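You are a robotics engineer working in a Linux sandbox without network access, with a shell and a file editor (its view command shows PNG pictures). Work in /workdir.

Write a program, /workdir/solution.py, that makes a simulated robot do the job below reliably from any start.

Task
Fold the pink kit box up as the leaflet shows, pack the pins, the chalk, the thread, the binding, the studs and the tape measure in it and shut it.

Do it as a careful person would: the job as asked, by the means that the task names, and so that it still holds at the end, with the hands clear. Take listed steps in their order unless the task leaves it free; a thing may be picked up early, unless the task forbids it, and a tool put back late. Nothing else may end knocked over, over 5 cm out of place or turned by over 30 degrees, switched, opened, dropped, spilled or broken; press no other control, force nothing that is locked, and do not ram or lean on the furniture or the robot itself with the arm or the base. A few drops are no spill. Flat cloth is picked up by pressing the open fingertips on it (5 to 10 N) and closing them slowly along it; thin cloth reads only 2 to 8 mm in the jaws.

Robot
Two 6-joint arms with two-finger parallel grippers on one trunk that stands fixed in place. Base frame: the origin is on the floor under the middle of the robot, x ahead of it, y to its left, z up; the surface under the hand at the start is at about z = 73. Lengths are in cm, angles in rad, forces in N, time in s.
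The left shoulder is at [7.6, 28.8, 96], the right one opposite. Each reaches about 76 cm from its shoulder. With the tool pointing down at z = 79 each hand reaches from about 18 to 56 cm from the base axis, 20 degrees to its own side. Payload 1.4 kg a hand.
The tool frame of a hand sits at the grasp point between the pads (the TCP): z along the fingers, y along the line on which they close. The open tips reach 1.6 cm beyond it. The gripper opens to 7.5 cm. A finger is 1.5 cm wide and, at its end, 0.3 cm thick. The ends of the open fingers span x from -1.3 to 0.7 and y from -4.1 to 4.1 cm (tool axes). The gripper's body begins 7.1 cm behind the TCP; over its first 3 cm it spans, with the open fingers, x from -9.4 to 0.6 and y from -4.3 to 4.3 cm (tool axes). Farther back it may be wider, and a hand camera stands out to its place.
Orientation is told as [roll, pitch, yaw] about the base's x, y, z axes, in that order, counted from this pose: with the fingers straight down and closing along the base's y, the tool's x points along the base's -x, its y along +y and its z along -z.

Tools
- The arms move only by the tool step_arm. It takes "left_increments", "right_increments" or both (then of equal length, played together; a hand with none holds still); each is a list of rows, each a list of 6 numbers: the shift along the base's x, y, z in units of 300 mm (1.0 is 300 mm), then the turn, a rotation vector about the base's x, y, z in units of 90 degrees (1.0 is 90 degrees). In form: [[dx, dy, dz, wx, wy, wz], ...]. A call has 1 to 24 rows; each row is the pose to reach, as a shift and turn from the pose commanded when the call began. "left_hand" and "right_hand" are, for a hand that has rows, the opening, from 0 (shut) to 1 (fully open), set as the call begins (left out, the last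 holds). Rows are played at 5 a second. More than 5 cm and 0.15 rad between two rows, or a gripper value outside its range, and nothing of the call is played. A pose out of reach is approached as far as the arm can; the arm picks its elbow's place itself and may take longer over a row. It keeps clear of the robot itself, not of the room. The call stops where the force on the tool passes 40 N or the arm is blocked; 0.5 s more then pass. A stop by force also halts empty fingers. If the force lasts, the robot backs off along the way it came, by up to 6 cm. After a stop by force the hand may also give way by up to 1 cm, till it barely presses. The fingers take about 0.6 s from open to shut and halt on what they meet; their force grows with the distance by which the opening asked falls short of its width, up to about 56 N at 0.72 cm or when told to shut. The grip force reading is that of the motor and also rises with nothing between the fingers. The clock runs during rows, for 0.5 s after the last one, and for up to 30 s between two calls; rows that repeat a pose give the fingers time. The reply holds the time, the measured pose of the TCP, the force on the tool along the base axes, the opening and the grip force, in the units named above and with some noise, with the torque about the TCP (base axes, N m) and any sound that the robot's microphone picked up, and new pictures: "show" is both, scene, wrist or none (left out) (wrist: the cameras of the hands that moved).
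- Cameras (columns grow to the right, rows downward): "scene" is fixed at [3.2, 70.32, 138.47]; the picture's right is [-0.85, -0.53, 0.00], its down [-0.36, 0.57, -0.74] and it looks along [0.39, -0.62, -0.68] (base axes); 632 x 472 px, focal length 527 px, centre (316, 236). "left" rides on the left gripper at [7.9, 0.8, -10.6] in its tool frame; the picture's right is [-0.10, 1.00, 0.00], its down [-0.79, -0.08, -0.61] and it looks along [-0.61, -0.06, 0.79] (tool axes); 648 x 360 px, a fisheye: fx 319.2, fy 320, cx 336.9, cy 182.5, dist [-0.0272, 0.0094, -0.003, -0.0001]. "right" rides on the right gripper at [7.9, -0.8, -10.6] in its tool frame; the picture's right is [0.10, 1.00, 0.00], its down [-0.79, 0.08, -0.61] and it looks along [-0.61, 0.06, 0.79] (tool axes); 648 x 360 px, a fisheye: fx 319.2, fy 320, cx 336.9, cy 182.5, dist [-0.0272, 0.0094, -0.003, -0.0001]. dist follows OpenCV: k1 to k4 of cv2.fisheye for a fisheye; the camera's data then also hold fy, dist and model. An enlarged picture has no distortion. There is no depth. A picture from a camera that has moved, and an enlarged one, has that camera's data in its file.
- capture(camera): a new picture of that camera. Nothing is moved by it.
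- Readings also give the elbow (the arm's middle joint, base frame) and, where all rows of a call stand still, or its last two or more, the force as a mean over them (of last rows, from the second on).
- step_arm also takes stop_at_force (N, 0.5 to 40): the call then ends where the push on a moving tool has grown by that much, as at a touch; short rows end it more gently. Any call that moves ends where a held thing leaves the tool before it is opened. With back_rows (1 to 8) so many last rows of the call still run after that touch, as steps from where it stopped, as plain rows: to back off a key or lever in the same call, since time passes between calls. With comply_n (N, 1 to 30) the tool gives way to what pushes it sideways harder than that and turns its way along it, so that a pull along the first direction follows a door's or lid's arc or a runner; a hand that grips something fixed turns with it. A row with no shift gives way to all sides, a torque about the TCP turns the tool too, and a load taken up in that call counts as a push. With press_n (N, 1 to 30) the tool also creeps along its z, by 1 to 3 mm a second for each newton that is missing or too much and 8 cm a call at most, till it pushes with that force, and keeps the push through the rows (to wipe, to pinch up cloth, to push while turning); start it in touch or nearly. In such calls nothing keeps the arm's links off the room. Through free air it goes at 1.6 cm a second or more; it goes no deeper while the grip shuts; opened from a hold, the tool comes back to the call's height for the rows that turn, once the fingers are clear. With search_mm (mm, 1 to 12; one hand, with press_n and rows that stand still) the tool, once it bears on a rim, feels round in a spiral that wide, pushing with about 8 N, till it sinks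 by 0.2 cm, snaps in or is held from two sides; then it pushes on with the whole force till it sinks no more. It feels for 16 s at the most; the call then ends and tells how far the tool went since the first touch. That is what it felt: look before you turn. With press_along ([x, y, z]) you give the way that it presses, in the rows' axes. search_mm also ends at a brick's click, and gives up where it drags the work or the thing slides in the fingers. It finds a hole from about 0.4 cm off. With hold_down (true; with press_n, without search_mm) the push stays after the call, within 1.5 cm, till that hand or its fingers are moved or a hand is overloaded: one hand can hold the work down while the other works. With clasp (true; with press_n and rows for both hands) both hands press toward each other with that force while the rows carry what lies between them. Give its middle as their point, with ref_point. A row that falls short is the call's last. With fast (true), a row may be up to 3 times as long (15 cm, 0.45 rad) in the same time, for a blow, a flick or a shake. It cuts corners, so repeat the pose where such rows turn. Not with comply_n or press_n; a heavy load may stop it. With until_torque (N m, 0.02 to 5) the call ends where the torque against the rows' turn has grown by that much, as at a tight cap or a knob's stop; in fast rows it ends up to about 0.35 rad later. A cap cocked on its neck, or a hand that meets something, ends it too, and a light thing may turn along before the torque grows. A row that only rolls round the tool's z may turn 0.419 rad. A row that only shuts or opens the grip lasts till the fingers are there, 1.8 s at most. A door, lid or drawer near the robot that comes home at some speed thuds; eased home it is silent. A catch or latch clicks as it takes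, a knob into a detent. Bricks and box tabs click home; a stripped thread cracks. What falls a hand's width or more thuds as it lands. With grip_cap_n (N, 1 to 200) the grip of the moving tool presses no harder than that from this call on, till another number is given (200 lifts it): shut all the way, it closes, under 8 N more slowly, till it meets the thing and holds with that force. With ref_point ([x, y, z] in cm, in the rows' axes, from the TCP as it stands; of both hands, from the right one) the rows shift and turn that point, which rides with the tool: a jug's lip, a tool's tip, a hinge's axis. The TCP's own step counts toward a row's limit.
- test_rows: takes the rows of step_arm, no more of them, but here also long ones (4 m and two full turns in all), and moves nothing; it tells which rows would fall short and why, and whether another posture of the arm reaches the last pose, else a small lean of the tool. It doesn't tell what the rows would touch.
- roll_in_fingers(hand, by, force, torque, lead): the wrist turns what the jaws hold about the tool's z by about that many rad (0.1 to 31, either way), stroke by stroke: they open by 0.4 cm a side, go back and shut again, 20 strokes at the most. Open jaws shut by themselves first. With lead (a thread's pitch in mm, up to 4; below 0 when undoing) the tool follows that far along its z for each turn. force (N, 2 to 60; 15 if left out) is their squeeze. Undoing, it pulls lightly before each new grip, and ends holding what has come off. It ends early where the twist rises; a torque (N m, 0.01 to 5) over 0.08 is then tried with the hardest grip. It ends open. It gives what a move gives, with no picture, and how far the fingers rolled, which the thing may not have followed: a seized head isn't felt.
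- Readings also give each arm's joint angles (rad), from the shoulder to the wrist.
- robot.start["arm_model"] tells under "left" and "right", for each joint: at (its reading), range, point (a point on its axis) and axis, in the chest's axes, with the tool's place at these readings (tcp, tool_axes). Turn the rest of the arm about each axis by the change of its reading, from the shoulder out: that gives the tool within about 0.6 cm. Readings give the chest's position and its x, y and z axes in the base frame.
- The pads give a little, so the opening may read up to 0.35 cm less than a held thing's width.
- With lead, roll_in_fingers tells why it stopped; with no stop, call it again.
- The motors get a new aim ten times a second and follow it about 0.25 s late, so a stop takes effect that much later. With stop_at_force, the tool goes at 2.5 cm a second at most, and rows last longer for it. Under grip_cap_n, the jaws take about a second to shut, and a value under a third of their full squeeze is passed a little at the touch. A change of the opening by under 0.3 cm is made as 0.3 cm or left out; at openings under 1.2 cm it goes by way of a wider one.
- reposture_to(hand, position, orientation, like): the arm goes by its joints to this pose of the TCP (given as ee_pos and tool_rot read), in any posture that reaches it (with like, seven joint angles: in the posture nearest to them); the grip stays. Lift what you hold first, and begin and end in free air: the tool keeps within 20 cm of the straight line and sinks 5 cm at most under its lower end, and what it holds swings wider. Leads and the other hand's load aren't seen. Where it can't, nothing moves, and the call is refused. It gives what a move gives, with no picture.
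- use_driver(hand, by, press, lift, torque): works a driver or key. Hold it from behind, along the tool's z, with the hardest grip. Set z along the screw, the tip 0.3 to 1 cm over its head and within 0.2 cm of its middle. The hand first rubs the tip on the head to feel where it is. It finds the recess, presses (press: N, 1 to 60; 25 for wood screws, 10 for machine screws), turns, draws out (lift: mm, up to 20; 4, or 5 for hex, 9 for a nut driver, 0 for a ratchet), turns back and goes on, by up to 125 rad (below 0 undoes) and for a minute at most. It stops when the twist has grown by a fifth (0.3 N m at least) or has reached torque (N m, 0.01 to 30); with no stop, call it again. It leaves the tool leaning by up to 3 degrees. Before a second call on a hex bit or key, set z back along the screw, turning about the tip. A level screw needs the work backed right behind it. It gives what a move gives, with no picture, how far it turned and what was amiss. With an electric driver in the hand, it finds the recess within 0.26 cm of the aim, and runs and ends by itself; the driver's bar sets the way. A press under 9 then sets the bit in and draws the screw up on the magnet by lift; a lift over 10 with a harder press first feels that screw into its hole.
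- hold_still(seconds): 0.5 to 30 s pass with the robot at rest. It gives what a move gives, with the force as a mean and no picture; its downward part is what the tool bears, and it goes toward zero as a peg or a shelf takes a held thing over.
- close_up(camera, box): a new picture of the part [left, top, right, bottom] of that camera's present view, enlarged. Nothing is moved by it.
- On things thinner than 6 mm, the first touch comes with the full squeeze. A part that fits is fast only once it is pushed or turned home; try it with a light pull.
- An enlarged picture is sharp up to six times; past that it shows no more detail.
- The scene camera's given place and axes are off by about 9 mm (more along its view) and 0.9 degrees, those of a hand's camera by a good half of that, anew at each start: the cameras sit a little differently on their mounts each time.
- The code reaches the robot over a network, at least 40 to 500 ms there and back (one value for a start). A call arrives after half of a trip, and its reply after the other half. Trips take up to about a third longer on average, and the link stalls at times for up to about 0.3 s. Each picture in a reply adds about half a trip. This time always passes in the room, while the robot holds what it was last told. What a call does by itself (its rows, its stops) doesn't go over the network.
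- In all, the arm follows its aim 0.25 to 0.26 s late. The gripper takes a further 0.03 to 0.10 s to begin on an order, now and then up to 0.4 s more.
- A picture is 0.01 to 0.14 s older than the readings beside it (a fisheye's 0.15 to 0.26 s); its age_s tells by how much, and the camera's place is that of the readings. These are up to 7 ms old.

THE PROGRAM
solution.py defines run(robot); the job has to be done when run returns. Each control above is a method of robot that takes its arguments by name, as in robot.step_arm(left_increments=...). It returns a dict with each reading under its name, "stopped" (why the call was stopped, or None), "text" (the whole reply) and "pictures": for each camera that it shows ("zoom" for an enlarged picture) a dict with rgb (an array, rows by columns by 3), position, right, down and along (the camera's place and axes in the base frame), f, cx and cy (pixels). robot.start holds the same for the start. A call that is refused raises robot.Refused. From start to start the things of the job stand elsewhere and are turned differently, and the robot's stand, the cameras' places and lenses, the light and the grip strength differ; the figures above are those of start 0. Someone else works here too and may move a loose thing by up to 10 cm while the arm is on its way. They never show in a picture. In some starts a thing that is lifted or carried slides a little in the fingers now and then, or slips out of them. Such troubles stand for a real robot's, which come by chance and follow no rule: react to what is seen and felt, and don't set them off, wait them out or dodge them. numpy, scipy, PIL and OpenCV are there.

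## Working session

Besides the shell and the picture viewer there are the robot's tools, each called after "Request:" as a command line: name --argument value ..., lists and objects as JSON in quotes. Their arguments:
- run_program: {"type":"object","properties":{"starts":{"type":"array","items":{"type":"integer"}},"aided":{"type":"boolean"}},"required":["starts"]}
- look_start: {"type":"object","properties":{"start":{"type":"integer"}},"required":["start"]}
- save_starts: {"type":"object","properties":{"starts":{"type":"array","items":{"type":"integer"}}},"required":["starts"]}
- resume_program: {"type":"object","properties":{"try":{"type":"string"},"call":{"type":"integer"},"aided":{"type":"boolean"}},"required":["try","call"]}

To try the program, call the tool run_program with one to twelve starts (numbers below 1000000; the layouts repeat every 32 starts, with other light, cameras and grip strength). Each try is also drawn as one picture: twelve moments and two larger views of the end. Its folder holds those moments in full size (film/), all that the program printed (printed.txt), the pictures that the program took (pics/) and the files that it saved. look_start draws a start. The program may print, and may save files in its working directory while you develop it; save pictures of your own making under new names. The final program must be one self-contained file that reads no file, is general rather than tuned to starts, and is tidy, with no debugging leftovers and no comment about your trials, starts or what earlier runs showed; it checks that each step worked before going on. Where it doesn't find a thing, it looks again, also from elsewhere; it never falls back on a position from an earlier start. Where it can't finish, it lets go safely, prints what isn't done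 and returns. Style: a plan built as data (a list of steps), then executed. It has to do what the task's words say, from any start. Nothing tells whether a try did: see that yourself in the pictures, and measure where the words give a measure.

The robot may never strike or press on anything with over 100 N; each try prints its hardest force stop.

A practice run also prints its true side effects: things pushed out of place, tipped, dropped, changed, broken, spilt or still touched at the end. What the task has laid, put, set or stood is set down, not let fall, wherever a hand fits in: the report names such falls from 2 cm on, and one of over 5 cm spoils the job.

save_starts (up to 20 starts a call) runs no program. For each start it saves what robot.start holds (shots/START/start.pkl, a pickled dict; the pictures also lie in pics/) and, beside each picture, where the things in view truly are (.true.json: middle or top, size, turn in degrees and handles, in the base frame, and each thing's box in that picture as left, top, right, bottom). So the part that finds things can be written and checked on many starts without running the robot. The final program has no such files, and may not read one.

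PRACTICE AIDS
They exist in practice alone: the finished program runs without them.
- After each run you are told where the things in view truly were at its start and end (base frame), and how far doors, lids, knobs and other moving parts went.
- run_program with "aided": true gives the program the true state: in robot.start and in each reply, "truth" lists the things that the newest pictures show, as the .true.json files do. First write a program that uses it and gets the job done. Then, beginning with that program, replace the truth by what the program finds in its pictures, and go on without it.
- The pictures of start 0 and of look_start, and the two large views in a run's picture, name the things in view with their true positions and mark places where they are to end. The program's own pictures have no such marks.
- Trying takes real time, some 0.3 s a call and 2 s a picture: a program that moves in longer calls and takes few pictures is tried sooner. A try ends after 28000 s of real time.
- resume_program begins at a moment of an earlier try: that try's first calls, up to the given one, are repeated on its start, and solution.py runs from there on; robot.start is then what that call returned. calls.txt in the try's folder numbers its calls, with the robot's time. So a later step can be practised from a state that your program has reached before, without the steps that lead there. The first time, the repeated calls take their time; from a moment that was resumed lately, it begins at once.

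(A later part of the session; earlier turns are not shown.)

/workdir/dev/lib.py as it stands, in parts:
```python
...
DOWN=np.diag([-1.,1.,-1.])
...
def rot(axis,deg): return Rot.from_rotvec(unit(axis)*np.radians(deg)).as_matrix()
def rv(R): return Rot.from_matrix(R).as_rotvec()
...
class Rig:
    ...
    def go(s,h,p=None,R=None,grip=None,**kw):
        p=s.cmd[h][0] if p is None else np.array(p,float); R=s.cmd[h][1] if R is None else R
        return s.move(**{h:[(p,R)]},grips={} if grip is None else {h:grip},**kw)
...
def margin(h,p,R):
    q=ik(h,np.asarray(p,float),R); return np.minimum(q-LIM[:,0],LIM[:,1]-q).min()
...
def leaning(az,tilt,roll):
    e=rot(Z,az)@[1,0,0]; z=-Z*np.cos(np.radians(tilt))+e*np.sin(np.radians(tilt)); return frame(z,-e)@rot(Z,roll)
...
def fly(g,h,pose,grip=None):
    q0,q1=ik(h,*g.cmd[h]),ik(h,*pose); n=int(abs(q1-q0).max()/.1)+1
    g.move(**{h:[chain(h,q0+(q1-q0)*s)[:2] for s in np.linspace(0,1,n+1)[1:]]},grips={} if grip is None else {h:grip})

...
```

```bash
cd /workdir; ls dev; head -60 runs/029*/printed.txt
```

```text
blank.npy
e1.py
e10.py
e11.py
e12.py
e13.py
e14.py
e15.py
e2.py
e3.py
e4.py
e5.py
e6.py
e7.py
e8.py
e9.py
lib.py
lib_old.py
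mk.sh
r1.py
r2.py
r3.py
r4.py
t1.py
t2.py
t_ik.py
tile.py
vis.py
rs=86 rfe=-8 rbe=-8 fw=1
margin 0.445688020609476
["left hand out of reach, approached as far as the arm can: row 1 (row 1: the arm would meet the robot's body; short by 0.1 cm and 0.07 rad)"]
grip lF[-0.62  0.12  2.38] w=0.0 [37.7, 26.7, 73.1] -175.0 0 rs=88 rfe=-8 rbe=-8 fw=1
over lF[ 0.82 -0.48 -0.74] w=0.0 [37.7, 26.7, 73.1] -175.0 0 rs=91 rfe=-8 rbe=-8 fw=1
clear lF[-0.7  0.  -2.2] w=2.2 [37.8, 26.7, 73.1] -175.0 0 rs=86 rfe=-8 rbe=-8 fw=1
margin 0.4159714971264177
['left hand out of reach, approached as far as the arm can: row 8 (row 8: joint 6 at its end (1 is at the shoulder); short by 0.4 cm and 0.035 rad)']
grip lF[0.58 0.23 0.41] w=0.0 [37.8, 26.7, 73.1] -175.0 0 rs=86 rfe=-8 rbe=-8
over lF[-1.53 -0.09  0.48] w=0.0 [37.8, 26.7, 73.1] -175.0 0 rs=86 rfe=-8 rbe=-8
clear lF[-0.4  0.7 -2.7] w=2.2 [37.8, 26.7, 73.1] -175.0 0 rs=86 rfe=-8 rbe=-8 lbe=-6
EARS DONE 286.0
margin 0.81 1 0
["left hand out of reach, approached as far as the arm can: row 3 (row 3: the arm would meet the robot's body; short by 0.6 cm and 0.017 rad)"]
squeeze u=-5.27 v=0.98 t=-2 w=2.54 G=0.2 Fo=0.3 Fz=2.8 | [37.7, 26.8] -171.0 rs=90 rfe=-35 rbe=-8 fw=1 lbe=-6
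rolled u=-8.44 v=1.88 t=27 w=2.9 G=10.8 Fo=10.1 Fz=27.8 | [38.2, 25.0] -165.0 rs=123 rfe=-62 rbe=-8 lbe=-6
let u=-7.36 v=11.17 t=5 w=6.8 G=0.1 Fo=-1.3 Fz=-1.4 | [36.1, 26.9] -165.0 rs=86 rfe=-22 rbe=-8 lbe=-6
margin 0.83 1 0
squeeze u=-2.76 v=1.43 t=-1 w=2.51 G=0.1 Fo=0.6 Fz=-0.1 | [36.1, 26.6] -164.0 rs=85 rfe=-31 rbe=-8 lbe=-6
rolled u=-3.51 v=3.87 t=31 w=2.39 G=0.1 Fo=2.8 Fz=25.1 | [36.2, 26.3] -164.0 rs=89 rfe=-30 rbe=-8 lbe=-6
["left hand out of reach, approached as far as the arm can: row 6 (row 6: the arm would meet the robot's body; short by 0.5 cm and 0.105 rad)"]
let u=-4.01 v=7.18 t=31 w=6.84 G=0.1 Fo=-2.9 Fz=-2.0 | [35.6, 26.8] -161.0 rs=76 rfe=-18 rbe=-8 lbe=-6
margin 0.84 1 0
["left hand out of reach, approached as far as the arm can: row 1 (row 1: the arm would meet the robot's body; short by 1.4 cm and 0.035 rad)"]
["left hand out of reach, approached as far as the arm can: row 3 (row 3: the arm would meet the robot's body; short by 0.4 cm and 0.0 rad)"]
["left hand out of reach, approached as far as the arm can: row 1 (row 1: the arm would meet the robot's body; short by 0.5 cm and 0.017 rad)"]
squeeze u=-1.64 v=0.53 t=29 w=2.67 G=0.1 Fo=-4.0 Fz=8.3 | [38.7, 27.5] -166.0 rs=12 rfe=-1 rbe=-1 rlw=1 lbe=-6
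["left hand out of reach, approached as far as the arm can: row 1 (row 1: the arm would meet the robot's body; short by 0.3 cm and 0.07 rad)"]
rolled u=-1.63 v=0.54 t=29 w=2.68 G=0.0 Fo=-2.7 Fz=6.9 | [38.7, 27.5] -166.0 rs=12 rfe=-1 rbe=-1 rlw=1 lbe=-6
["left hand out of reach, approached as far as the arm can: row 1 (row 1: the arm would meet the robot's body; short by 1.0 cm and 0.035 rad)"]
let u=0.90 v=1.69 t=33 w=6.8 G=0.1 Fo=-1.9 Fz=-1.4 | [36.7, 29.2] -167.0 rs=14 rfe=-1 rbe=-1 rlw=1 lbe=-6
margin 0.36 1 0
["left hand out of reach, approached as far as the arm can: row 5 (row 5: the arm would meet the robot's body; short by 0.4 cm and 0.07 rad)"]
STOP stopped in row 1 (left hand): the force on the tool passed its limit at 45 N (the readings are from after the stop); the commanded pose is now the measured one
QUIT
```

```bash
cd /workdir; cat dev/lib.py; cat dev/e14.py; cat dev/e15.py
```

```text
import numpy as np, cv2, pickle
from PIL import Image
from scipy.spatial.transform import Rotation as Rot
np.set_printoptions(precision=2,suppress=True,linewidth=200)
DOWN=np.diag([-1.,1.,-1.])
Z=np.array([0,0,1.])
def unit(v):
    v=np.asarray(v,float); return v/np.linalg.norm(v)
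def rot(axis,deg): return Rot.from_rotvec(unit(axis)*np.radians(deg)).as_matrix()
def rv(R): return Rot.from_matrix(R).as_rotvec()
def frame(z,x):
    z=unit(z); x=np.asarray(x,float); x=unit(x-z*(x@z)); return np.stack([x,np.cross(z,x),z],1)
class Quit(Exception): pass
def run(robot):
    try: main(Rig(robot))
    except Quit: print('QUIT')
class Rig:
    def __init__(s,robot):
        s.r=robot; s.eye='left'; s.last=robot.start; s.cmd={}; s.truth={}; s.log=[]
        s.note(robot.start)
        if 'left_ee_pos' not in robot.start: s.note(robot.hold_still(seconds=.5))
        for h in('left','right'): s.cmd[h]=s.pose(h)
    def note(s,r):
        for t in r.get('truth',[]): s.truth[t['name'].replace('pink kit box ','')]=dict(t,at=r.get('time'))
        if 'left_ee_pos' in r: s.last=r
        return r
    def pose(s,h):
        return np.array(s.last[h+'_ee_pos']),Rot.from_euler('xyz',s.last[h+'_tool_rot']).as_matrix()@DOWN
    def force(s,h): return np.array(s.last.get(h+'_mean force',s.last[h+'_wrist_force']))
    def move(s,left=None,right=None,step=4.0,turn=0.13,grips={},show='none',hold=0,**kw):
        ways={h:w for h,w in(('left',left),('right',right)) if w is not None}
        n=max(len(w) for w in ways.values()); s.eye=list(ways)[0]
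        rows={h:[] for h in ways}; cur={h:s.cmd[h] for h in ways}
        for i in range(n):
            tg={h:w[min(i,len(w)-1)] for h,w in ways.items()}
            k=max(max(np.linalg.norm(tg[h][0]-cur[h][0])/step,np.linalg.norm(rv(tg[h][1]@cur[h][1].T))/turn) for h in ways)
            k=max(1,int(np.ceil(k)))
            for h in ways:
                w=rv(tg[h][1]@cur[h][1].T)
                for j in range(1,k+1): rows[h].append((cur[h][0]+(tg[h][0]-cur[h][0])*j/k,Rot.from_rotvec(w*j/k).as_matrix()@cur[h][1]))
            cur=tg
        for h in ways: rows[h]+=[rows[h][-1]]*hold
        N=len(next(iter(rows.values())))
        for h in ways:
            m=[margin(h,*x) for x in rows[h]]
            if min(m)<0.0: print('LIMIT',h,rows[h][int(np.argmin(m))][0],ik(h,*rows[h][int(np.argmin(m))])); raise Quit
        for a in range(0,N,24):
            args=dict(kw)
            for h in ways:
                p0,R0=s.cmd[h]
                args[h+'_increments']=[[float(v) for v in np.r_[(p-p0)/30,rv(R@R0.T)/(np.pi/2)]] for p,R in rows[h][a:a+24]]
                if h in grips: args[h+'_hand']=grips[h]
            r=s.note(s.r.step_arm(show=show if a+24>=N else 'none',**args))
            if r['stopped']:
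                print('STOP',r['stopped'])
                for h in('left','right'): s.cmd[h]=s.pose(h)
                raise Quit
            for h in ways: s.cmd[h]=rows[h][a:a+24][-1]
            s.log.append((dict(s.cmd),{k:v for k,v in r.items() if k not in('pictures','text')})); pickle.dump(s.log,open('log.pkl','wb'))
            if 'short' in r['text']: print([l for l in r['text'].split('\n') if 'short' in l])
        return r
    def go(s,h,p=None,R=None,grip=None,**kw):
        p=s.cmd[h][0] if p is None else np.array(p,float); R=s.cmd[h][1] if R is None else R
        return s.move(**{h:[(p,R)]},grips={} if grip is None else {h:grip},**kw)
    def zoom(s,P,size,name=None,cam='scene'):
        p=s.r.capture(camera='scene')['pictures']['scene']
        q=np.array(P)-p['position']; d=q@p['along']
        u=p['cx']+p['f']*q@p['right']/d; v=p['cy']+p['f']*q@p['down']/d
        w=min(315,p['f']*size/2/d); hh=min(235,w*.75)
        u=np.clip(u,w,632-w); v=np.clip(v,hh,472-hh)
        r=s.note(s.r.close_up(camera='scene',box=[int(u-w),int(v-hh),int(u+w),int(v+hh)]))
        z=r['pictures']['zoom']
        if name: Image.fromarray(z['rgb']).save(name+'.png')
        return z
    def angles(s):
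        return ' '.join(f"{''.join(w[0] for w in k.split())}={t['now']:.0f}" for k,t in s.truth.items() if 'now' in t and abs(t['now'])>0.5)
    def box(s):
        b=s.truth['pink kit box']; return np.array(b['centre']),rot(Z,b['yaw'])
    def say(s,tag,h):
        b=s.truth.get('pink kit box',{})
        print(f"{s.last['time']:.1f}",tag,h[0],'p',s.pose(h)[0],'cmd-p',s.cmd[h][0]-s.pose(h)[0],'F',s.force(h),'w',s.last[h+'_grip_width'],'|',b.get('centre'),b.get('yaw'),b.get('tilt'),s.angles())
LIM=np.array([[-2.58,3.02],[-1.536,2.059],[0.035,3.054],[-1.536,1.536],[0.035,3.107],[-2.059,2.059]])
def ik(h,p,R):
    sg=1 if h=='left' else -1
    W=p-16.65*R[:,2]-4.35*R[:,0]-[6,30*sg,96]
    a=np.arctan2(W[1],W[0]); e=np.array([np.cos(a),np.sin(a),0]); n=np.cross(Z,e)
    z=R[:,2]; u=unit(z-n*(z@n)); q=W-7.4*u; r,zz=q@e-2.0,q[2]; D=np.hypot(r,zz)
    L1,L2=26.4,25.22
    if D>L1+L2-.01: return np.full(6,9.)+D-L1-L2
    up=np.arctan2(zz,r)+np.arccos((L1*L1+D*D-L2*L2)/(2*L1*D))
    fo=np.arctan2(zz-L1*np.sin(up),r-L1*np.cos(up)); pu=np.arctan2(u[2],u@e)
    if pu>1.6: pu-=2*np.pi
    x0=np.cross(n,u); y0=np.cross(z,x0)
    return np.array([-sg*a,np.pi/2-up,0.24+up-fo,fo-pu-0.24,np.pi/2+sg*np.arcsin(z@n),-sg*np.arctan2(R[:,0]@y0,R[:,0]@x0)])
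def margin(h,p,R):
    q=ik(h,np.asarray(p,float),R); return np.minimum(q-LIM[:,0],LIM[:,1]-q).min()
def wz(g,h,name,box=(150,40,510,240)):
    r=g.note(g.r.close_up(camera=h,box=list(box))); Image.fromarray(r['pictures']['zoom']['rgb']).save(name+'.png')
def chain(h,q):
    sg=1 if h=='left' else -1
    a=-sg*q[0]; e=np.array([np.cos(a),np.sin(a),0]); n=np.cross(Z,e)
    d=lambda t:e*np.cos(t)+Z*np.sin(t)
    up=np.pi/2-q[1]; fo=up+.24-q[2]; pu=fo-.24-q[3]; b=sg*(q[4]-np.pi/2); r=-sg*q[5]
    P1=np.array([6,30*sg,96.]); P2=P1+2*e; P3=P2+26.4*d(up); P4=P3+25.22*d(fo); u=d(pu); P5=P4+7.4*u
    z=u*np.cos(b)+n*np.sin(b); x0=np.cross(n,u); y0=np.cross(z,x0); x=x0*np.cos(r)+y0*np.sin(r)
    R=np.stack([x,np.cross(z,x),z],1); p=P5+16.65*z+4.35*x
    return p,R,np.array([P1,P2,P3,P4,P5,P5]),np.array([-sg*Z,n,n,n,-sg*x0,-sg*z])
def jac(h,q,at=None):
    p,R,P,A=chain(h,q); p=p if at is None else at
    return np.vstack([np.cross(A,(p-P)/100).T,A.T])
KP=np.array([80,80,80,10,10,10.])
def lean(h,p,R,at,F):
    q=ik(h,p,R)
    if q[0]>8: return p,R
    return chain(h,q+jac(h,q,at)[:3].T@np.array(F,float)/KP)[:2]
def upd(g): g.note(g.r.capture(camera=g.eye))
class Crease:
    def __init__(s,h,o,out,side=1,psi=0):
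        s.h,s.o,s.out,s.side,s.psi=h,np.array(o,float),unit(out),side,psi
    def R0(s,t):
        t=np.radians(t); return frame(-Z*np.cos(t)-s.out*np.sin(t),s.side*np.cross(Z,s.out))
    def tip(s,u,v,t,off=0,F=0,H=0,share=0):
        R=s.R0(t)@rot([0,1,0],s.psi); at=s.o+s.out*u+Z*v; y=R[:,1]*np.sign(R[:,1]@s.out)
        return lean(s.h,at-y*off-1.6*R[:,2],R,at-2*share*y*off,-F*Z-H*s.out)
    def grip(s,a,r,F=0):
        R0=s.R0(90-a); R=R0@rot([0,1,0],s.psi); o=s.o+.15*Z
        return lean(s.h,o-r*R0[:,2]-1.6*R[:,2],R,o,-F*Z)
def hinge(g,h,xy,out,test,psis=(0,)):
    c,B=g.box(); c[2]=73.0; best=None
    for psi in psis:
        for side in(1,-1):
            k=Crease(h,c+B@[*xy,0],B@[*out,0],side,psi); m=min(margin(h,*p) for p in test(k))
            if best is None or m>best[0]: best=m,k
        if best[0]>.08: break
    print('margin',round(best[0],2),best[1].side,best[1].psi); return best[1]
def span(L,d,th,t):
    th,t=np.radians([th,t]); return d*np.cos(t)+L*np.cos(th-t)+.15*np.sin(th-t)
def stick(L,d,h,t):
    t=np.radians(t); return np.degrees(t+np.arcsin(np.clip((h+d*np.sin(t))/L,-1,1)))
def tell(g,k,tag,look=True):
    if look: upd(g)
    p,R=g.pose(k.h); w=g.last[k.h+'_grip_width']; y=R[:,1]*np.sign(R[:,1]@k.out); a=p+1.6*R[:,2]-y*w/2-k.o; b=g.truth['pink kit box']
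    print(tag,f'u={a@k.out:.2f} v={a[2]:.2f} t={np.degrees(np.arcsin(y[2])):.0f} w={w} G={g.last[k.h+"_grasp_force"]} Fo={g.force(k.h)@k.out:.1f} Fz={g.force(k.h)[2]:.1f}','|',b['centre'][:2],b['yaw'],g.angles())
def pinch(g,h,xy,out,L,rest=0,d=1.2,top=42,F=20,cap=8,H=3):
    k=hinge(g,h,xy,out,lambda k:[k.tip(-d,.3,-t,-3,f) for t in(0,top) for f in(0,F)])
    w1=span(L,d,rest,0); w=min(7.5,w1+1.3); u=w1-d+.8-w; hh=L*np.sin(np.radians(rest))
    fly(g,h,k.tip(u,9,2.5,-w/2),w/7.5)
    g.move(**{h:[k.tip(u,1.2,2.5,-w/2)]})
    g.move(**{h:[k.tip(u,.3,2.5,-w/2),k.tip(u,.3,2.5,-w/2,8,share=.5)]},step=.5,hold=1)
    g.move(**{h:[k.tip(-d,.3,2.5,-w1/2,8,share=.5)]},hold=2,grips={h:(w1-.05)/7.5},grip_cap_n=20)
    g.move(**{h:[k.tip(-d,.3,2.5,-w1/2,F,H,share=.4)]},step=.8)
    g.move(**{h:[k.tip(-d,.3,2.5,-w1/2,F,H,share=.4)]},hold=2,grips={h:(w1-2.5)/7.5},grip_cap_n=cap); tell(g,k,'squeeze')
    g.move(**{h:[k.tip(-d,.3,-t,-span(L,d,stick(L,d,hh,t),t)/2,F,H) for t in np.linspace(0,top,8)]},hold=1); tell(g,k,'rolled')
    g.move(**{h:[k.tip(-d,.3,-top,-3.4,F*.6)]},hold=1,grips={h:6.8/7.5})
    g.move(**{h:[k.tip(-d,.3,-top,-3.4),k.tip(-d-1.5,2,-top,-3.4),k.tip(0,8,0)]},step=2); tell(g,k,'let')
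def grab(g,h,xy,out,L,rest,to,t0=40,w=2.8):
    k=hinge(g,h,xy,out,lambda k:[k.tip(L+1.5,3,t0,w/2)]+[k.grip(a,2.6,f) for a in(90-t0,90,to) for f in(0,5)],(0,10,-10,20,-20,30,-30))
    ue,ve=L*np.cos(np.radians(rest)),L*np.sin(np.radians(rest)); vo=max(.45+.75*abs(np.sin(np.radians(k.psi))),ve-2.2*np.cos(np.radians(t0))); uo=ue-(ve-vo)*np.tan(np.radians(t0))+.15
    k.r=L-(ve-vo)/np.cos(np.radians(t0))-.3
    fly(g,h,k.tip(ue+1.8,8,0,w/2),w/7.5); g.move(**{h:[k.tip(ue+1.8,4,t0,w/2)]})
    g.move(**{h:[k.tip(ue+1.8,vo+.8,t0,w/2)]})
    g.move(**{h:[k.tip(ue+1.2,vo,t0,w/2),k.tip(uo,vo,t0,w/2)]},step=.7,hold=1); tell(g,k,'under')
    g.move(**{h:[k.tip(uo,vo,t0,.7)]},grips={h:1.4/7.5},grip_cap_n=40,hold=1); tell(g,k,'near')
    g.move(**{h:[k.tip(uo,vo+.3,t0,.15)]},grips={h:0},hold=4); tell(g,k,'grip')
    g.move(**{h:[k.grip(90-t0,k.r,4)]},step=.6,hold=1); tell(g,k,'align')
    if to>90-t0: g.move(**{h:[k.grip(a,k.r,5) for a in np.linspace(90-t0,to,14)]},hold=1); tell(g,k,'over')
    return k
def drop(g,k,to,back=90,L=4.82):
    h=k.h
    g.move(**{h:[k.grip(a,k.r,3) for a in np.linspace(to,back,7)]},hold=1)
    g.move(**{h:[k.grip(back,k.r)]},grips={h:.4},hold=2)
    g.move(**{h:[k.grip(back,L+3)]}); tell(g,k,'clear')
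def carry(g,k,to,c1,yaw1,back=90):
    h=k.h
    g.move(**{h:[k.grip(a,k.r,3) for a in np.linspace(to,back,7)]},hold=1); upd(g)
    c,B=g.box(); c[2]=73; y0=g.truth['pink kit box']['yaw']; o=B.T@(k.o-c); out=B.T@k.out; ways=[]
    for s in np.linspace(0,1,8)[1:]:
        Bs=rot(Z,y0+s*(yaw1-y0)); k.o=c+s*(np.r_[c1,73]-c)+Bs@o; k.out=Bs@out; ways.append(k.grip(back,k.r+.15))
    g.move(**{h:ways},step=2,hold=1); drop(g,k,back,back)
def hold(g,h,at,R,F=18):
    p=at-1.6*R[:,2]
    g.move(**{h:[(p+[0,0,8],R)]},grips={h:0}); g.move(**{h:[(p+[0,0,1.2],R)]})
    g.move(**{h:[(p,R),lean(h,p,R,at,[0,0,-F])]},step=.5,hold=1)
def now(g,name): return g.truth[name]['now']
def flap(g,h,xy,out,L,name,to,need=20,d=1.2):
    rest=0
    for i in range(3):
        pinch(g,h,xy,out,L,rest,d); rest=sum(now(g,n) for n in name.split('+'))
        if rest>=need: break
    return grab(g,h,xy,out,L,rest,to)
def dwell(g,s): g.note(g.r.hold_still(seconds=s))
def state(g,tag,*hs):
    upd(g); b=g.truth['pink kit box']; print(tag,*[f'{h[0]}F{g.force(h)} w={g.last[h+"_grip_width"]}' for h in hs],b['centre'],b['yaw'],b['tilt'],g.angles())
def leaning(az,tilt,roll):
    e=rot(Z,az)@[1,0,0]; z=-Z*np.cos(np.radians(tilt))+e*np.sin(np.radians(tilt)); return frame(z,-e)@rot(Z,roll)
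def holder(g,h,xy,az,tilt,roll,F=22):
    c,B=g.box(); c[2]=73.3; at=c+B@[*xy,0]; R=leaning(az,tilt,roll); p=at-1.6*R[:,2]
    fly(g,h,(p+[0,0,9],R),0); g.move(**{h:[(p+[0,0,1.4],R)]})
    g.move(**{h:[(p+[0,0,.2],R),lean(h,p,R,at,[0,0,-F])]},step=.6,hold=1); g.held=h,p,R,at
def unhold(g,park=None):
    h,p,R,at=g.held; g.move(**{h:[(p,R),(p+[0,0,9],R)]},step=2)
    if park is not None: g.go(h,park,DOWN)
def ear(g,h,sx,sy,side,to=145,r=3.2,depth=2.6,wait=10):
    c,B=g.box(); c[2]=73.15; a=np.radians(side)
    up=B@[sx*np.cos(a),0,np.sin(a)]; inn=B@[-sx*np.sin(a),0,np.cos(a)]; fw=B@[0,sy,0]; o=c+B@[sx*10.65,sy*7.82,0]
    def P(psi,s,z=0):
        d=fw*np.cos(np.radians(psi))+inn*np.sin(np.radians(psi)); return o+d*r+up*(4.64-depth+1.6+z),frame(-up,s*d)
    m,s=max((min(margin(h,*P(x,s)) for x in(0,70,to)),s) for s in(1,-1)); print('margin',m)
    fly(g,h,P(0,s,5),.4); g.move(**{h:[P(0,s)]},step=1.5)
    g.move(**{h:[P(0,s)]},grips={h:0},grip_cap_n=25,hold=4); state(g,'grip',h)
    g.move(**{h:[P(x,s) for x in np.linspace(0,to,20)]},hold=1); dwell(g,wait); state(g,'over',h)
    g.move(**{h:[P(x,s) for x in np.linspace(to,.56*to,9)]},hold=1)
    g.move(**{h:[P(.56*to,s)]},grips={h:.3},hold=2); g.move(**{h:[P(.56*to,s,6)]}); state(g,'clear',h)
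def fly(g,h,pose,grip=None):
    q0,q1=ik(h,*g.cmd[h]),ik(h,*pose); n=int(abs(q1-q0).max()/.1)+1
    g.move(**{h:[chain(h,q0+(q1-q0)*s)[:2] for s in np.linspace(0,1,n+1)[1:]]},grips={} if grip is None else {h:grip})

def wake(g):
    for c in('left','right','scene'): g.note(g.r.capture(camera=c))
    g.note(g.r.hold_still(seconds=.5))
    for h in('left','right'): g.cmd[h]=g.pose(h)

def e2(a): a=np.radians(a); return np.array([np.cos(a),np.sin(a)])
def at2(k,uv,t,off=0,F=(0,0)):
    R=k.R0(t)@rot([0,1,0],k.psi); at=k.o+k.out*uv[0]+Z*uv[1]; y=R[:,1]*np.sign(R[:,1]@k.out)
    return lean(k.h,at-y*off-1.6*R[:,2],R,at,k.out*F[0]+Z*F[1])
def raise_front(g,k):
    h=k.h; k.o=k.o-k.out*5.48
    def W(phi,a,f): return at2(k,np.array([0,.15])+4.82*e2(phi)+.66*e2((phi+a)/2)+k.r*e2(a),90-a,0,f*e2(phi+90))
    g.move(**{h:[W(phi,a,f) for phi,a,f in zip(np.linspace(0,90,12),np.linspace(50,100,12),[0,3]+[5]*10)]},hold=2); state(g,'raised',h); dwell(g,8); state(g,'held',h)
    g.move(**{h:[W(phi,a,f) for phi,a,f in zip(np.linspace(90,52,6),np.linspace(100,72,6),np.linspace(5,0,6))]},hold=1)
    g.move(**{h:[W(52,72,0)]},grips={h:.4},hold=2); p,R=g.cmd[h]; g.go(h,p-5*R[:,2]); state(g,'let',h)
def roll_over(g,k):
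    h=k.h; w=4.3; k.psi=0
    def T(b,f=6,r=3.3): return at2(k,np.array([0,4.97])+.66*e2(90+b/2)+r*e2(90+b)+.3*e2(b)+[.15,0],0,-w/2,f*e2(180+b))
    g.move(**{h:[at2(k,(7.5,13),0,-w/2),at2(k,(7.5,7.2),0,-w/2)]},grips={h:w/7.5})
    g.move(**{h:[at2(k,(4.5,7.4),0,-w/2),at2(k,(2,8.3),0,-w/2,(-2,0)),T(0,3)]},step=1,hold=1); state(g,'push',h)
    for bs in((15,30,45),(60,75,90)):
        g.move(**{h:[T(b) for b in bs]},step=.8,hold=1); tell(g,k,'b%d'%bs[-1])
    g.move(**{h:[at2(k,(-3.8,v),0,-w/2,(0,-f)) for v,f in((4.5,6),(3,5),(1.4,0))]},step=.6,hold=1); tell(g,k,'down'); wz(g,h,'z1')
    for w in(3,2,1.4):
        r=g.move(**{h:[at2(k,(.3,1.4),0,w/2)]},grips={h:w/7.5},grip_cap_n=200,hold=2); tell(g,k,'close'); print(r.get('sound'),[l for l in r['text'].split('\n') if 'click' in l or 'sound' in l])
    r=g.move(**{h:[at2(k,(.2,1.4),0,.5)]},grips={h:0},hold=4); tell(g,k,'shut'); print([l for l in r['text'].split('\n') if 'click' in l or 'sound' in l])
    g.move(**{h:[at2(k,(.2,1.4),0,.5)]},grips={h:.4},hold=2); g.go(h,g.cmd[h][0]+7*Z); tell(g,k,'done'); wz(g,h,'z2')
def main(g):
    g.go('right',[25,-38,100.],DOWN)
    k=flap(g,'left',(-10.65,0),(-1,0),4.82,'left side',146); dwell(g,25); carry(g,k,146,(40,16),-115,85)
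    k=flap(g,'left',(10.65,0),(1,0),4.82,'right side',146); dwell(g,25); carry(g,k,146,(38,27),-175,85)
    holder(g,'right',(0,18),60,25,0)
    ear(g,'left',1,-1,now(g,'right side')); ear(g,'left',-1,-1,now(g,'left side'))
    unhold(g); g.zoom([38,30,75],45,'z0')
def main(g):
    wake(g); print(g.angles())
    holder(g,'right',(0,18),60,25,0,14)
    ear(g,'left',1,-1,86); ear(g,'left',-1,-1,80)
    unhold(g); print('EARS DONE',g.last['time'])
    k=flap(g,'left',(0,-13.64),(0,-1),4.62,'inner wall+wall top',50,d=.4); print('GRABBED',g.last['time'])
    holder(g,'right',(1,5),65,42,0,20)
    raise_front(g,k); roll_over(g,k); unhold(g)
```

```bash
cd /workdir; grep -l test_rows dev/*.py; cat dev/e13.py; grep -l "fall short" runs/*/printed.txt; for f in $(grep -l "short" runs/02[4-6]*/printed.txt); do echo $f; head -c 1500 $f; done; cat dev/vis.py; cat dev/mk.sh dev/tile.py
```

```text
dev/e13.py
import re
def main(g):
    g.go('right',[28,-48,98.],DOWN)
    p0,R0=g.cmd['left']
    first=True
    for name,R in(('cam-back',DOWN),('cam-left',rot(Z,-90)@DOWN),('cam-right',rot(Z,90)@DOWN)):
      for y in(-5,10,25,40,50):
        s=''
        for z in(75,80,85,90,95):
            rows=[[float(v) for v in np.r_[(np.array([x,y,z])-p0)/30,rv(R@R0.T)/(np.pi/2)]] for x in range(32,8,-1)]
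            r=g.r.test_rows(left_increments=rows)
            if first: print(r.keys(),r['text'][:600]); first=False
            m=re.search(r'row (\d+): ([^;]*)',r['text'])
            s+=f"  z{z}:"+(f"{33-int(m.group(1))} {m.group(2)[-10:]}" if m else 'ok')
        print(name,y,s)
runs/004_start7/printed.txt
runs/026_start28/printed.txt
runs/026_start28/printed.txt
dict_keys(['stopped', 'text', 'left hand would fall short', 'pictures']) left hand would fall short: row 8, 9, 10, 11, 12, 13, 14, 15, 16, 17, 18, 19, 20, 21, 22, 23, 24 (row 8: the arm would meet the robot's body; short by 0.5 cm and 0.0 rad; no clear posture reaches the last pose from here)
cam-back -5   z75:25 bot's body  z80:16 bot's body  z85:16 bot's body  z90:ok  z95:ok
cam-back 10   z75:25 bot's body  z80:16 bot's body  z85:16 bot's body  z90:ok  z95:ok
cam-back 25   z75:25 bot's body  z80:20 bot's body  z85:21 bot's body  z90:18 bot's body  z95:13 bot's body
cam-back 40   z75:25 bot's body  z80:16 bot's body  z85:16 bot's body  z90:12 bot's body  z95:10 bot's body
cam-back 50   z75:ok  z80:ok  z85:ok  z90:ok  z95:ok
cam-left -5   z75:22 bot's body  z80:22 bot's body  z85:20 bot's body  z90:ok  z95:32  shoulder)
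cam-left 10   z75:22 bot's body  z80:22 bot's body  z85:20 bot's body  z90:ok  z95:ok
cam-left 25   z75:22 bot's body  z80:22 bot's body  z85:20 bot's body  z90:17 bot's body  z95:15 bot's body
cam-left 40   z75:22 bot's body  z80:22 bot's body  z85:20 bot's body  z90:18 bot's body  z95:16 bot's body
cam-left 50   z75:32  shoulder)  z80:32  shoulder)  z85:32  shoulder)  z90:32  shoulder)  z95:32  shoulder)
cam-right -5   z75:32  shoulder)  z80:32  shoulder)  z85:32  shoulder)  z90:32  shoulder)  z95:32  shoulder)
cam-right 10   z75:32  shoulder)  z80:32  shoulder)  z85:32  shoulder)  z90:32  shoulder)  z95:32  shoulder)
cam-right 25   z75:22 bot's body  z80:22def project(cam,P):
    q=P-cam['position']; x,y,z=q@cam['right'],q@cam['down'],q@cam['along']
    if cam.get('model')=='fisheye':
        r=np.hypot(x,y)+1e-9; t=np.arctan2(r,z); k=cam['dist']; t2=t*t
        s=t*(1+t2*(k[0]+t2*(k[1]+t2*(k[2]+t2*k[3]))))/r
        s=np.where(t<1.15,s,1e3)
        return np.stack([cam['cx']+cam['f']*x*s,cam['cy']+cam['fy']*y*s],-1)
    z=np.maximum(z,1e-3)
    return np.stack([cam['cx']+cam['f']*x/z,cam['cy']+cam['f']*y/z],-1)
HALF=[(0,-18.26),(4.1,-18.26),(4.28,-18.55),(7.48,-18.55),(7.66,-18.26),(10.15,-18.26),(10.35,-13.8),(14.35,-13.8),(15.29,-11.75),(15.29,-7.85),(15.47,-7.85),(15.47,7.85),(15.28,7.85),(15.28,11.35),(14.28,13.33),(10.95,13.33),(10.9,13.67),(11.79,14.12),(12.61,15.04),(13.41,16.27),(14.22,17.96),(14.22,25.95),(10.33,27.48),(10.27,28.22),(9.72,28.24),(8.58,32.14),(0,32.14)]
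OUTLINE=np.array(HALF[1:-1]+[(-x,y) for x,y in HALF[-2:0:-1]])
def samples(poly,step=.5):
    P,N=[],[]
    for a,b in zip(poly,np.roll(poly,-1,0)):
        L=np.linalg.norm(b-a)
        if L<1.2: continue
        d=(b-a)/L
        for t in np.linspace(.3,L-.3,max(1,int(L/step))): P.append(a+d*t); N.append([d[1],-d[0]])
    return np.array(P),np.array(N)
def chroma(rgb):
    f=np.log(cv2.GaussianBlur(rgb.astype('f4'),(0,0),.7)+6)
    return f[...,0]-f[...,1],f[...,2]-f[...,1]
def moved(cam,x,about):
    R=Rot.from_rotvec(x[3:]).as_matrix(); c=dict(cam)
    c['position']=about+R@(cam['position']-about)+x[:3]
    for k in('right','down','along'): c[k]=R@cam[k]
    return c
#!/bin/bash
cd /workdir/dev; cat lib.py "$@" > ../solution.py
import sys,glob
from PIL import Image,ImageDraw
d=sorted(glob.glob('/workdir/runs/*'))[-1] if len(sys.argv)<2 or sys.argv[1]=='-' else glob.glob('/workdir/runs/'+sys.argv[1]+'*')[0]
pat=sys.argv[2] if len(sys.argv)>2 else 'z*.png'
cols=int(sys.argv[3]) if len(sys.argv)>3 else 3
w=int(sys.argv[4]) if len(sys.argv)>4 else 500
fs=sorted(glob.glob(d+'/'+pat))
if len(sys.argv)>5: fs=eval('fs['+sys.argv[5]+']')
ims=[Image.open(f) for f in fs]
ims=[i.resize((w,int(i.height*w/i.width))) for i in ims]
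h=max(i.height for i in ims)
W=Image.new('RGB',(cols*w,h*((len(ims)+cols-1)//cols)))
for i,m in enumerate(ims):
    ImageDraw.Draw(m).text((3,3),fs[i].split('/')[-1][:-4],fill=(0,255,0))
    W.paste(m,((i%cols)*w,(i//cols)*h))
W.save('/tmp/a.png'); print(d,len(fs))
```

View /workdir/start0/pics/000_scene.png

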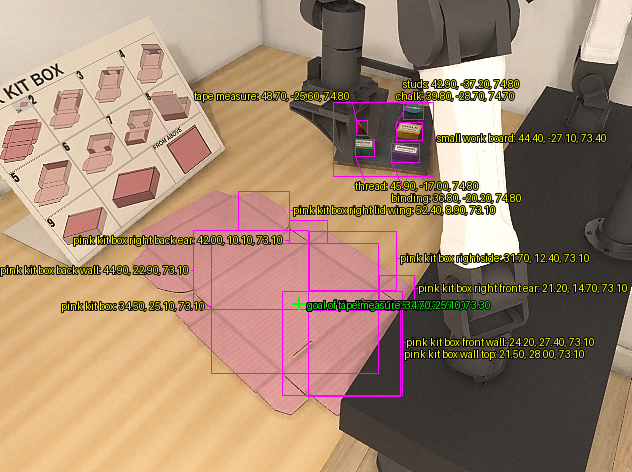

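```bash
cd /workdir
cat > dev/e16.py <<'E'
import re
def main(g):
    rng=np.random.default_rng(0)
    g.go('right',[25,-55,100.],rot(Z,-60)@DOWN)
    p0,R0=g.cmd['left']; out=[]
    for i in range(420):
        while True:
            tilt=rng.uniform(0,55); R=leaning(rng.uniform(-180,180),tilt,rng.uniform(-180,180))
            y=rng.uniform(-12,52); z=rng.uniform(74.5,90) if i%3 else rng.uniform(74.5,78)
            xs=[x for x in np.arange(44,10,-1.) if margin('left',np.array([x,y,z]),R)>.08]
            if len(xs)>=10 and xs[0]-xs[-1]==len(xs)-1 and xs[-1]<28: break
        xs=xs[-22:]
        rows=[[float(v) for v in np.r_[(np.array([x,y,z])-p0)/30,rv(R@R0.T)/(np.pi/2)]] for x in xs]
        try: r=g.r.test_rows(left_increments=rows)
        except g.r.Refused as e: print(e); continue
        out.append((xs,y,z,R,r['text']))
    pickle.dump(out,open('samples.pkl','wb')); print(len(out))
E
dev/mk.sh e16.py
```

```text
(no output)
```

Request:
run_program --starts '[28]' --aided true

```text
start 28: the program ran to its end; ended at 3 s after 1 calls; force stops 0; side effects: none; picture: runs/030_start28/film.png
truly, at the start (base frame, cm): pink kit box middle [32.7, 8.0, 73.1], turned -87.0 degrees; pins middle [40.3, -15.1, 74.8], turned -32.0 degrees; pink kit box inside top [32.9, 8.1, 73.3], turned -87.0 degrees; chalk middle [42.8, -28.0, 74.7], turned -42.0 degrees; thread middle [29.7, -29.7, 74.8], turned -28.0 degrees; binding middle [37.5, -35.3, 74.8], turned -39.0 degrees; studs middle [48.1, -20.7, 74.8], turned -36.0 degrees; tape measure middle [35.2, -22.5, 74.8], turned -36.0 degrees; pink kit box front wall middle [22.2, 7.4, 73.1], turned to -0.0 degrees (shut 90.0, open 0.0); pink kit box right front ear middle [22.8, -5.6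, 73.1], turned to -0.0 degrees (shut 90.0, open 0.0); small work board middle [38.9, -25.2, 73.4], turned -36.0 degrees; pink kit box right side middle [33.5, -5.0, 73.1], turned to 0.0 degrees (shut 90.0, open 0.0); pink kit box wall top middle [19.4, 7.3, 73.1], turned to -0.0 degrees (shut 90.0, open 0.0); pink kit box inner wall middle [16.7, 7.1, 73.1], turned to -0.0 degrees (shut 90.0, open 0.0); pink kit box back wall middle [43.3, 8.7, 73.1], turned to -0.0 degrees (shut 90.0, open 0.0); pink kit box right back ear middle [44.0, -4.4, 73.1], turned to 0.0 degrees (shut 90.0, open 0.0)
truly, at the end (base frame, cm): pink kit box middle [32.7, 8.0, 73.1], turned -87.0 degrees; pins middle [40.3, -15.1, 74.8], turned -32.0 degrees; pink kit box inside top [32.9, 8.1, 73.3], turned -87.0 degrees; chalk middle [42.8, -28.0, 74.7], turned -42.0 degrees; thread middle [29.7, -29.7, 74.8], turned -28.0 degrees; binding middle [37.5, -35.3, 74.8], turned -39.0 degrees; studs middle [48.1, -20.7, 74.8], turned -36.0 degrees; tape measure middle [35.2, -22.5, 74.8], turned -36.0 degrees; pink kit box front wall middle [22.2, 7.4, 73.1], turned to -0.0 degrees (shut 90.0, open 0.0); pink kit box right front ear middle [22.8, -5.6, 73.1], turned to -0.0 degrees (shut 90.0, open 0.0); pink kit box right side middle [33.5, -5.0, 73.1], turned to 0.0 degrees (shut 90.0, open 0.0); pink kit box wall top middle [19.4, 7.3, 73.1], turned to -0.0 degrees (shut 90.0, open 0.0); pink kit box inner wall middle [16.7, 7.1, 73.1], turned to -0.0 degrees (shut 90.0, open 0.0); pink kit box back wall middle [43.3, 8.7, 73.1], turned to -0.0 degrees (shut 90.0, open 0.0); pink kit box right back ear middle [44.0, -4.4, 73.1], turned to 0.0 degrees (shut 90.0, open 0.0); pink kit box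 left front ear middle [21.2, 20.4, 73.1], turned to -0.0 degrees (shut 90.0, open 0.0)
truly, parts that move: pink kit box front wall turns from 90 (shut) to 0 (open) degrees: -0 at the start, -0 to -0 on the way, -0 at the end; pink kit box right front ear turns from 90 (shut) to 0 (open) degrees: -0 at the start, -0 to -0 on the way, -0 at the end; pink kit box right side turns from 90 (shut) to 0 (open) degrees: 0 at the start, 0 to 0 on the way, 0 at the end; pink kit box wall top turns from 90 (shut) to 0 (open) degrees: -0 at the start, -0 to -0 on the way, -0 at the end; pink kit box inner wall turns from 90 (shut) to 0 (open) degrees: -0 at the start, -0 to -0 on the way, -0 at the end; pink kit box back wall turns from 90 (shut) to 0 (open) degrees: -0 at the start, -0 to -0 on the way, -0 at the end; pink kit box right back ear turns from 90 (shut) to 0 (open) degrees: 0 at the start, 0 to 0 on the way, 0 at the end; pink kit box left front ear turns from 90 (shut) to 0 (open) degrees: -0 at the start, -0 to -0 on the way, -0 at the end
STOP stopped in row 9 (right hand): the arm was blocked (forearm on something outside); the commanded pose is now the measured one
QUIT
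```

```bash
cd /workdir; sed -i "s/g.go('right',\[25,-55,100.\],rot(Z,-60)@DOWN)/g.go('right',[25,-38,102.],DOWN)/" dev/e16.py; dev/mk.sh e16.py
```

```text
(no output)
```

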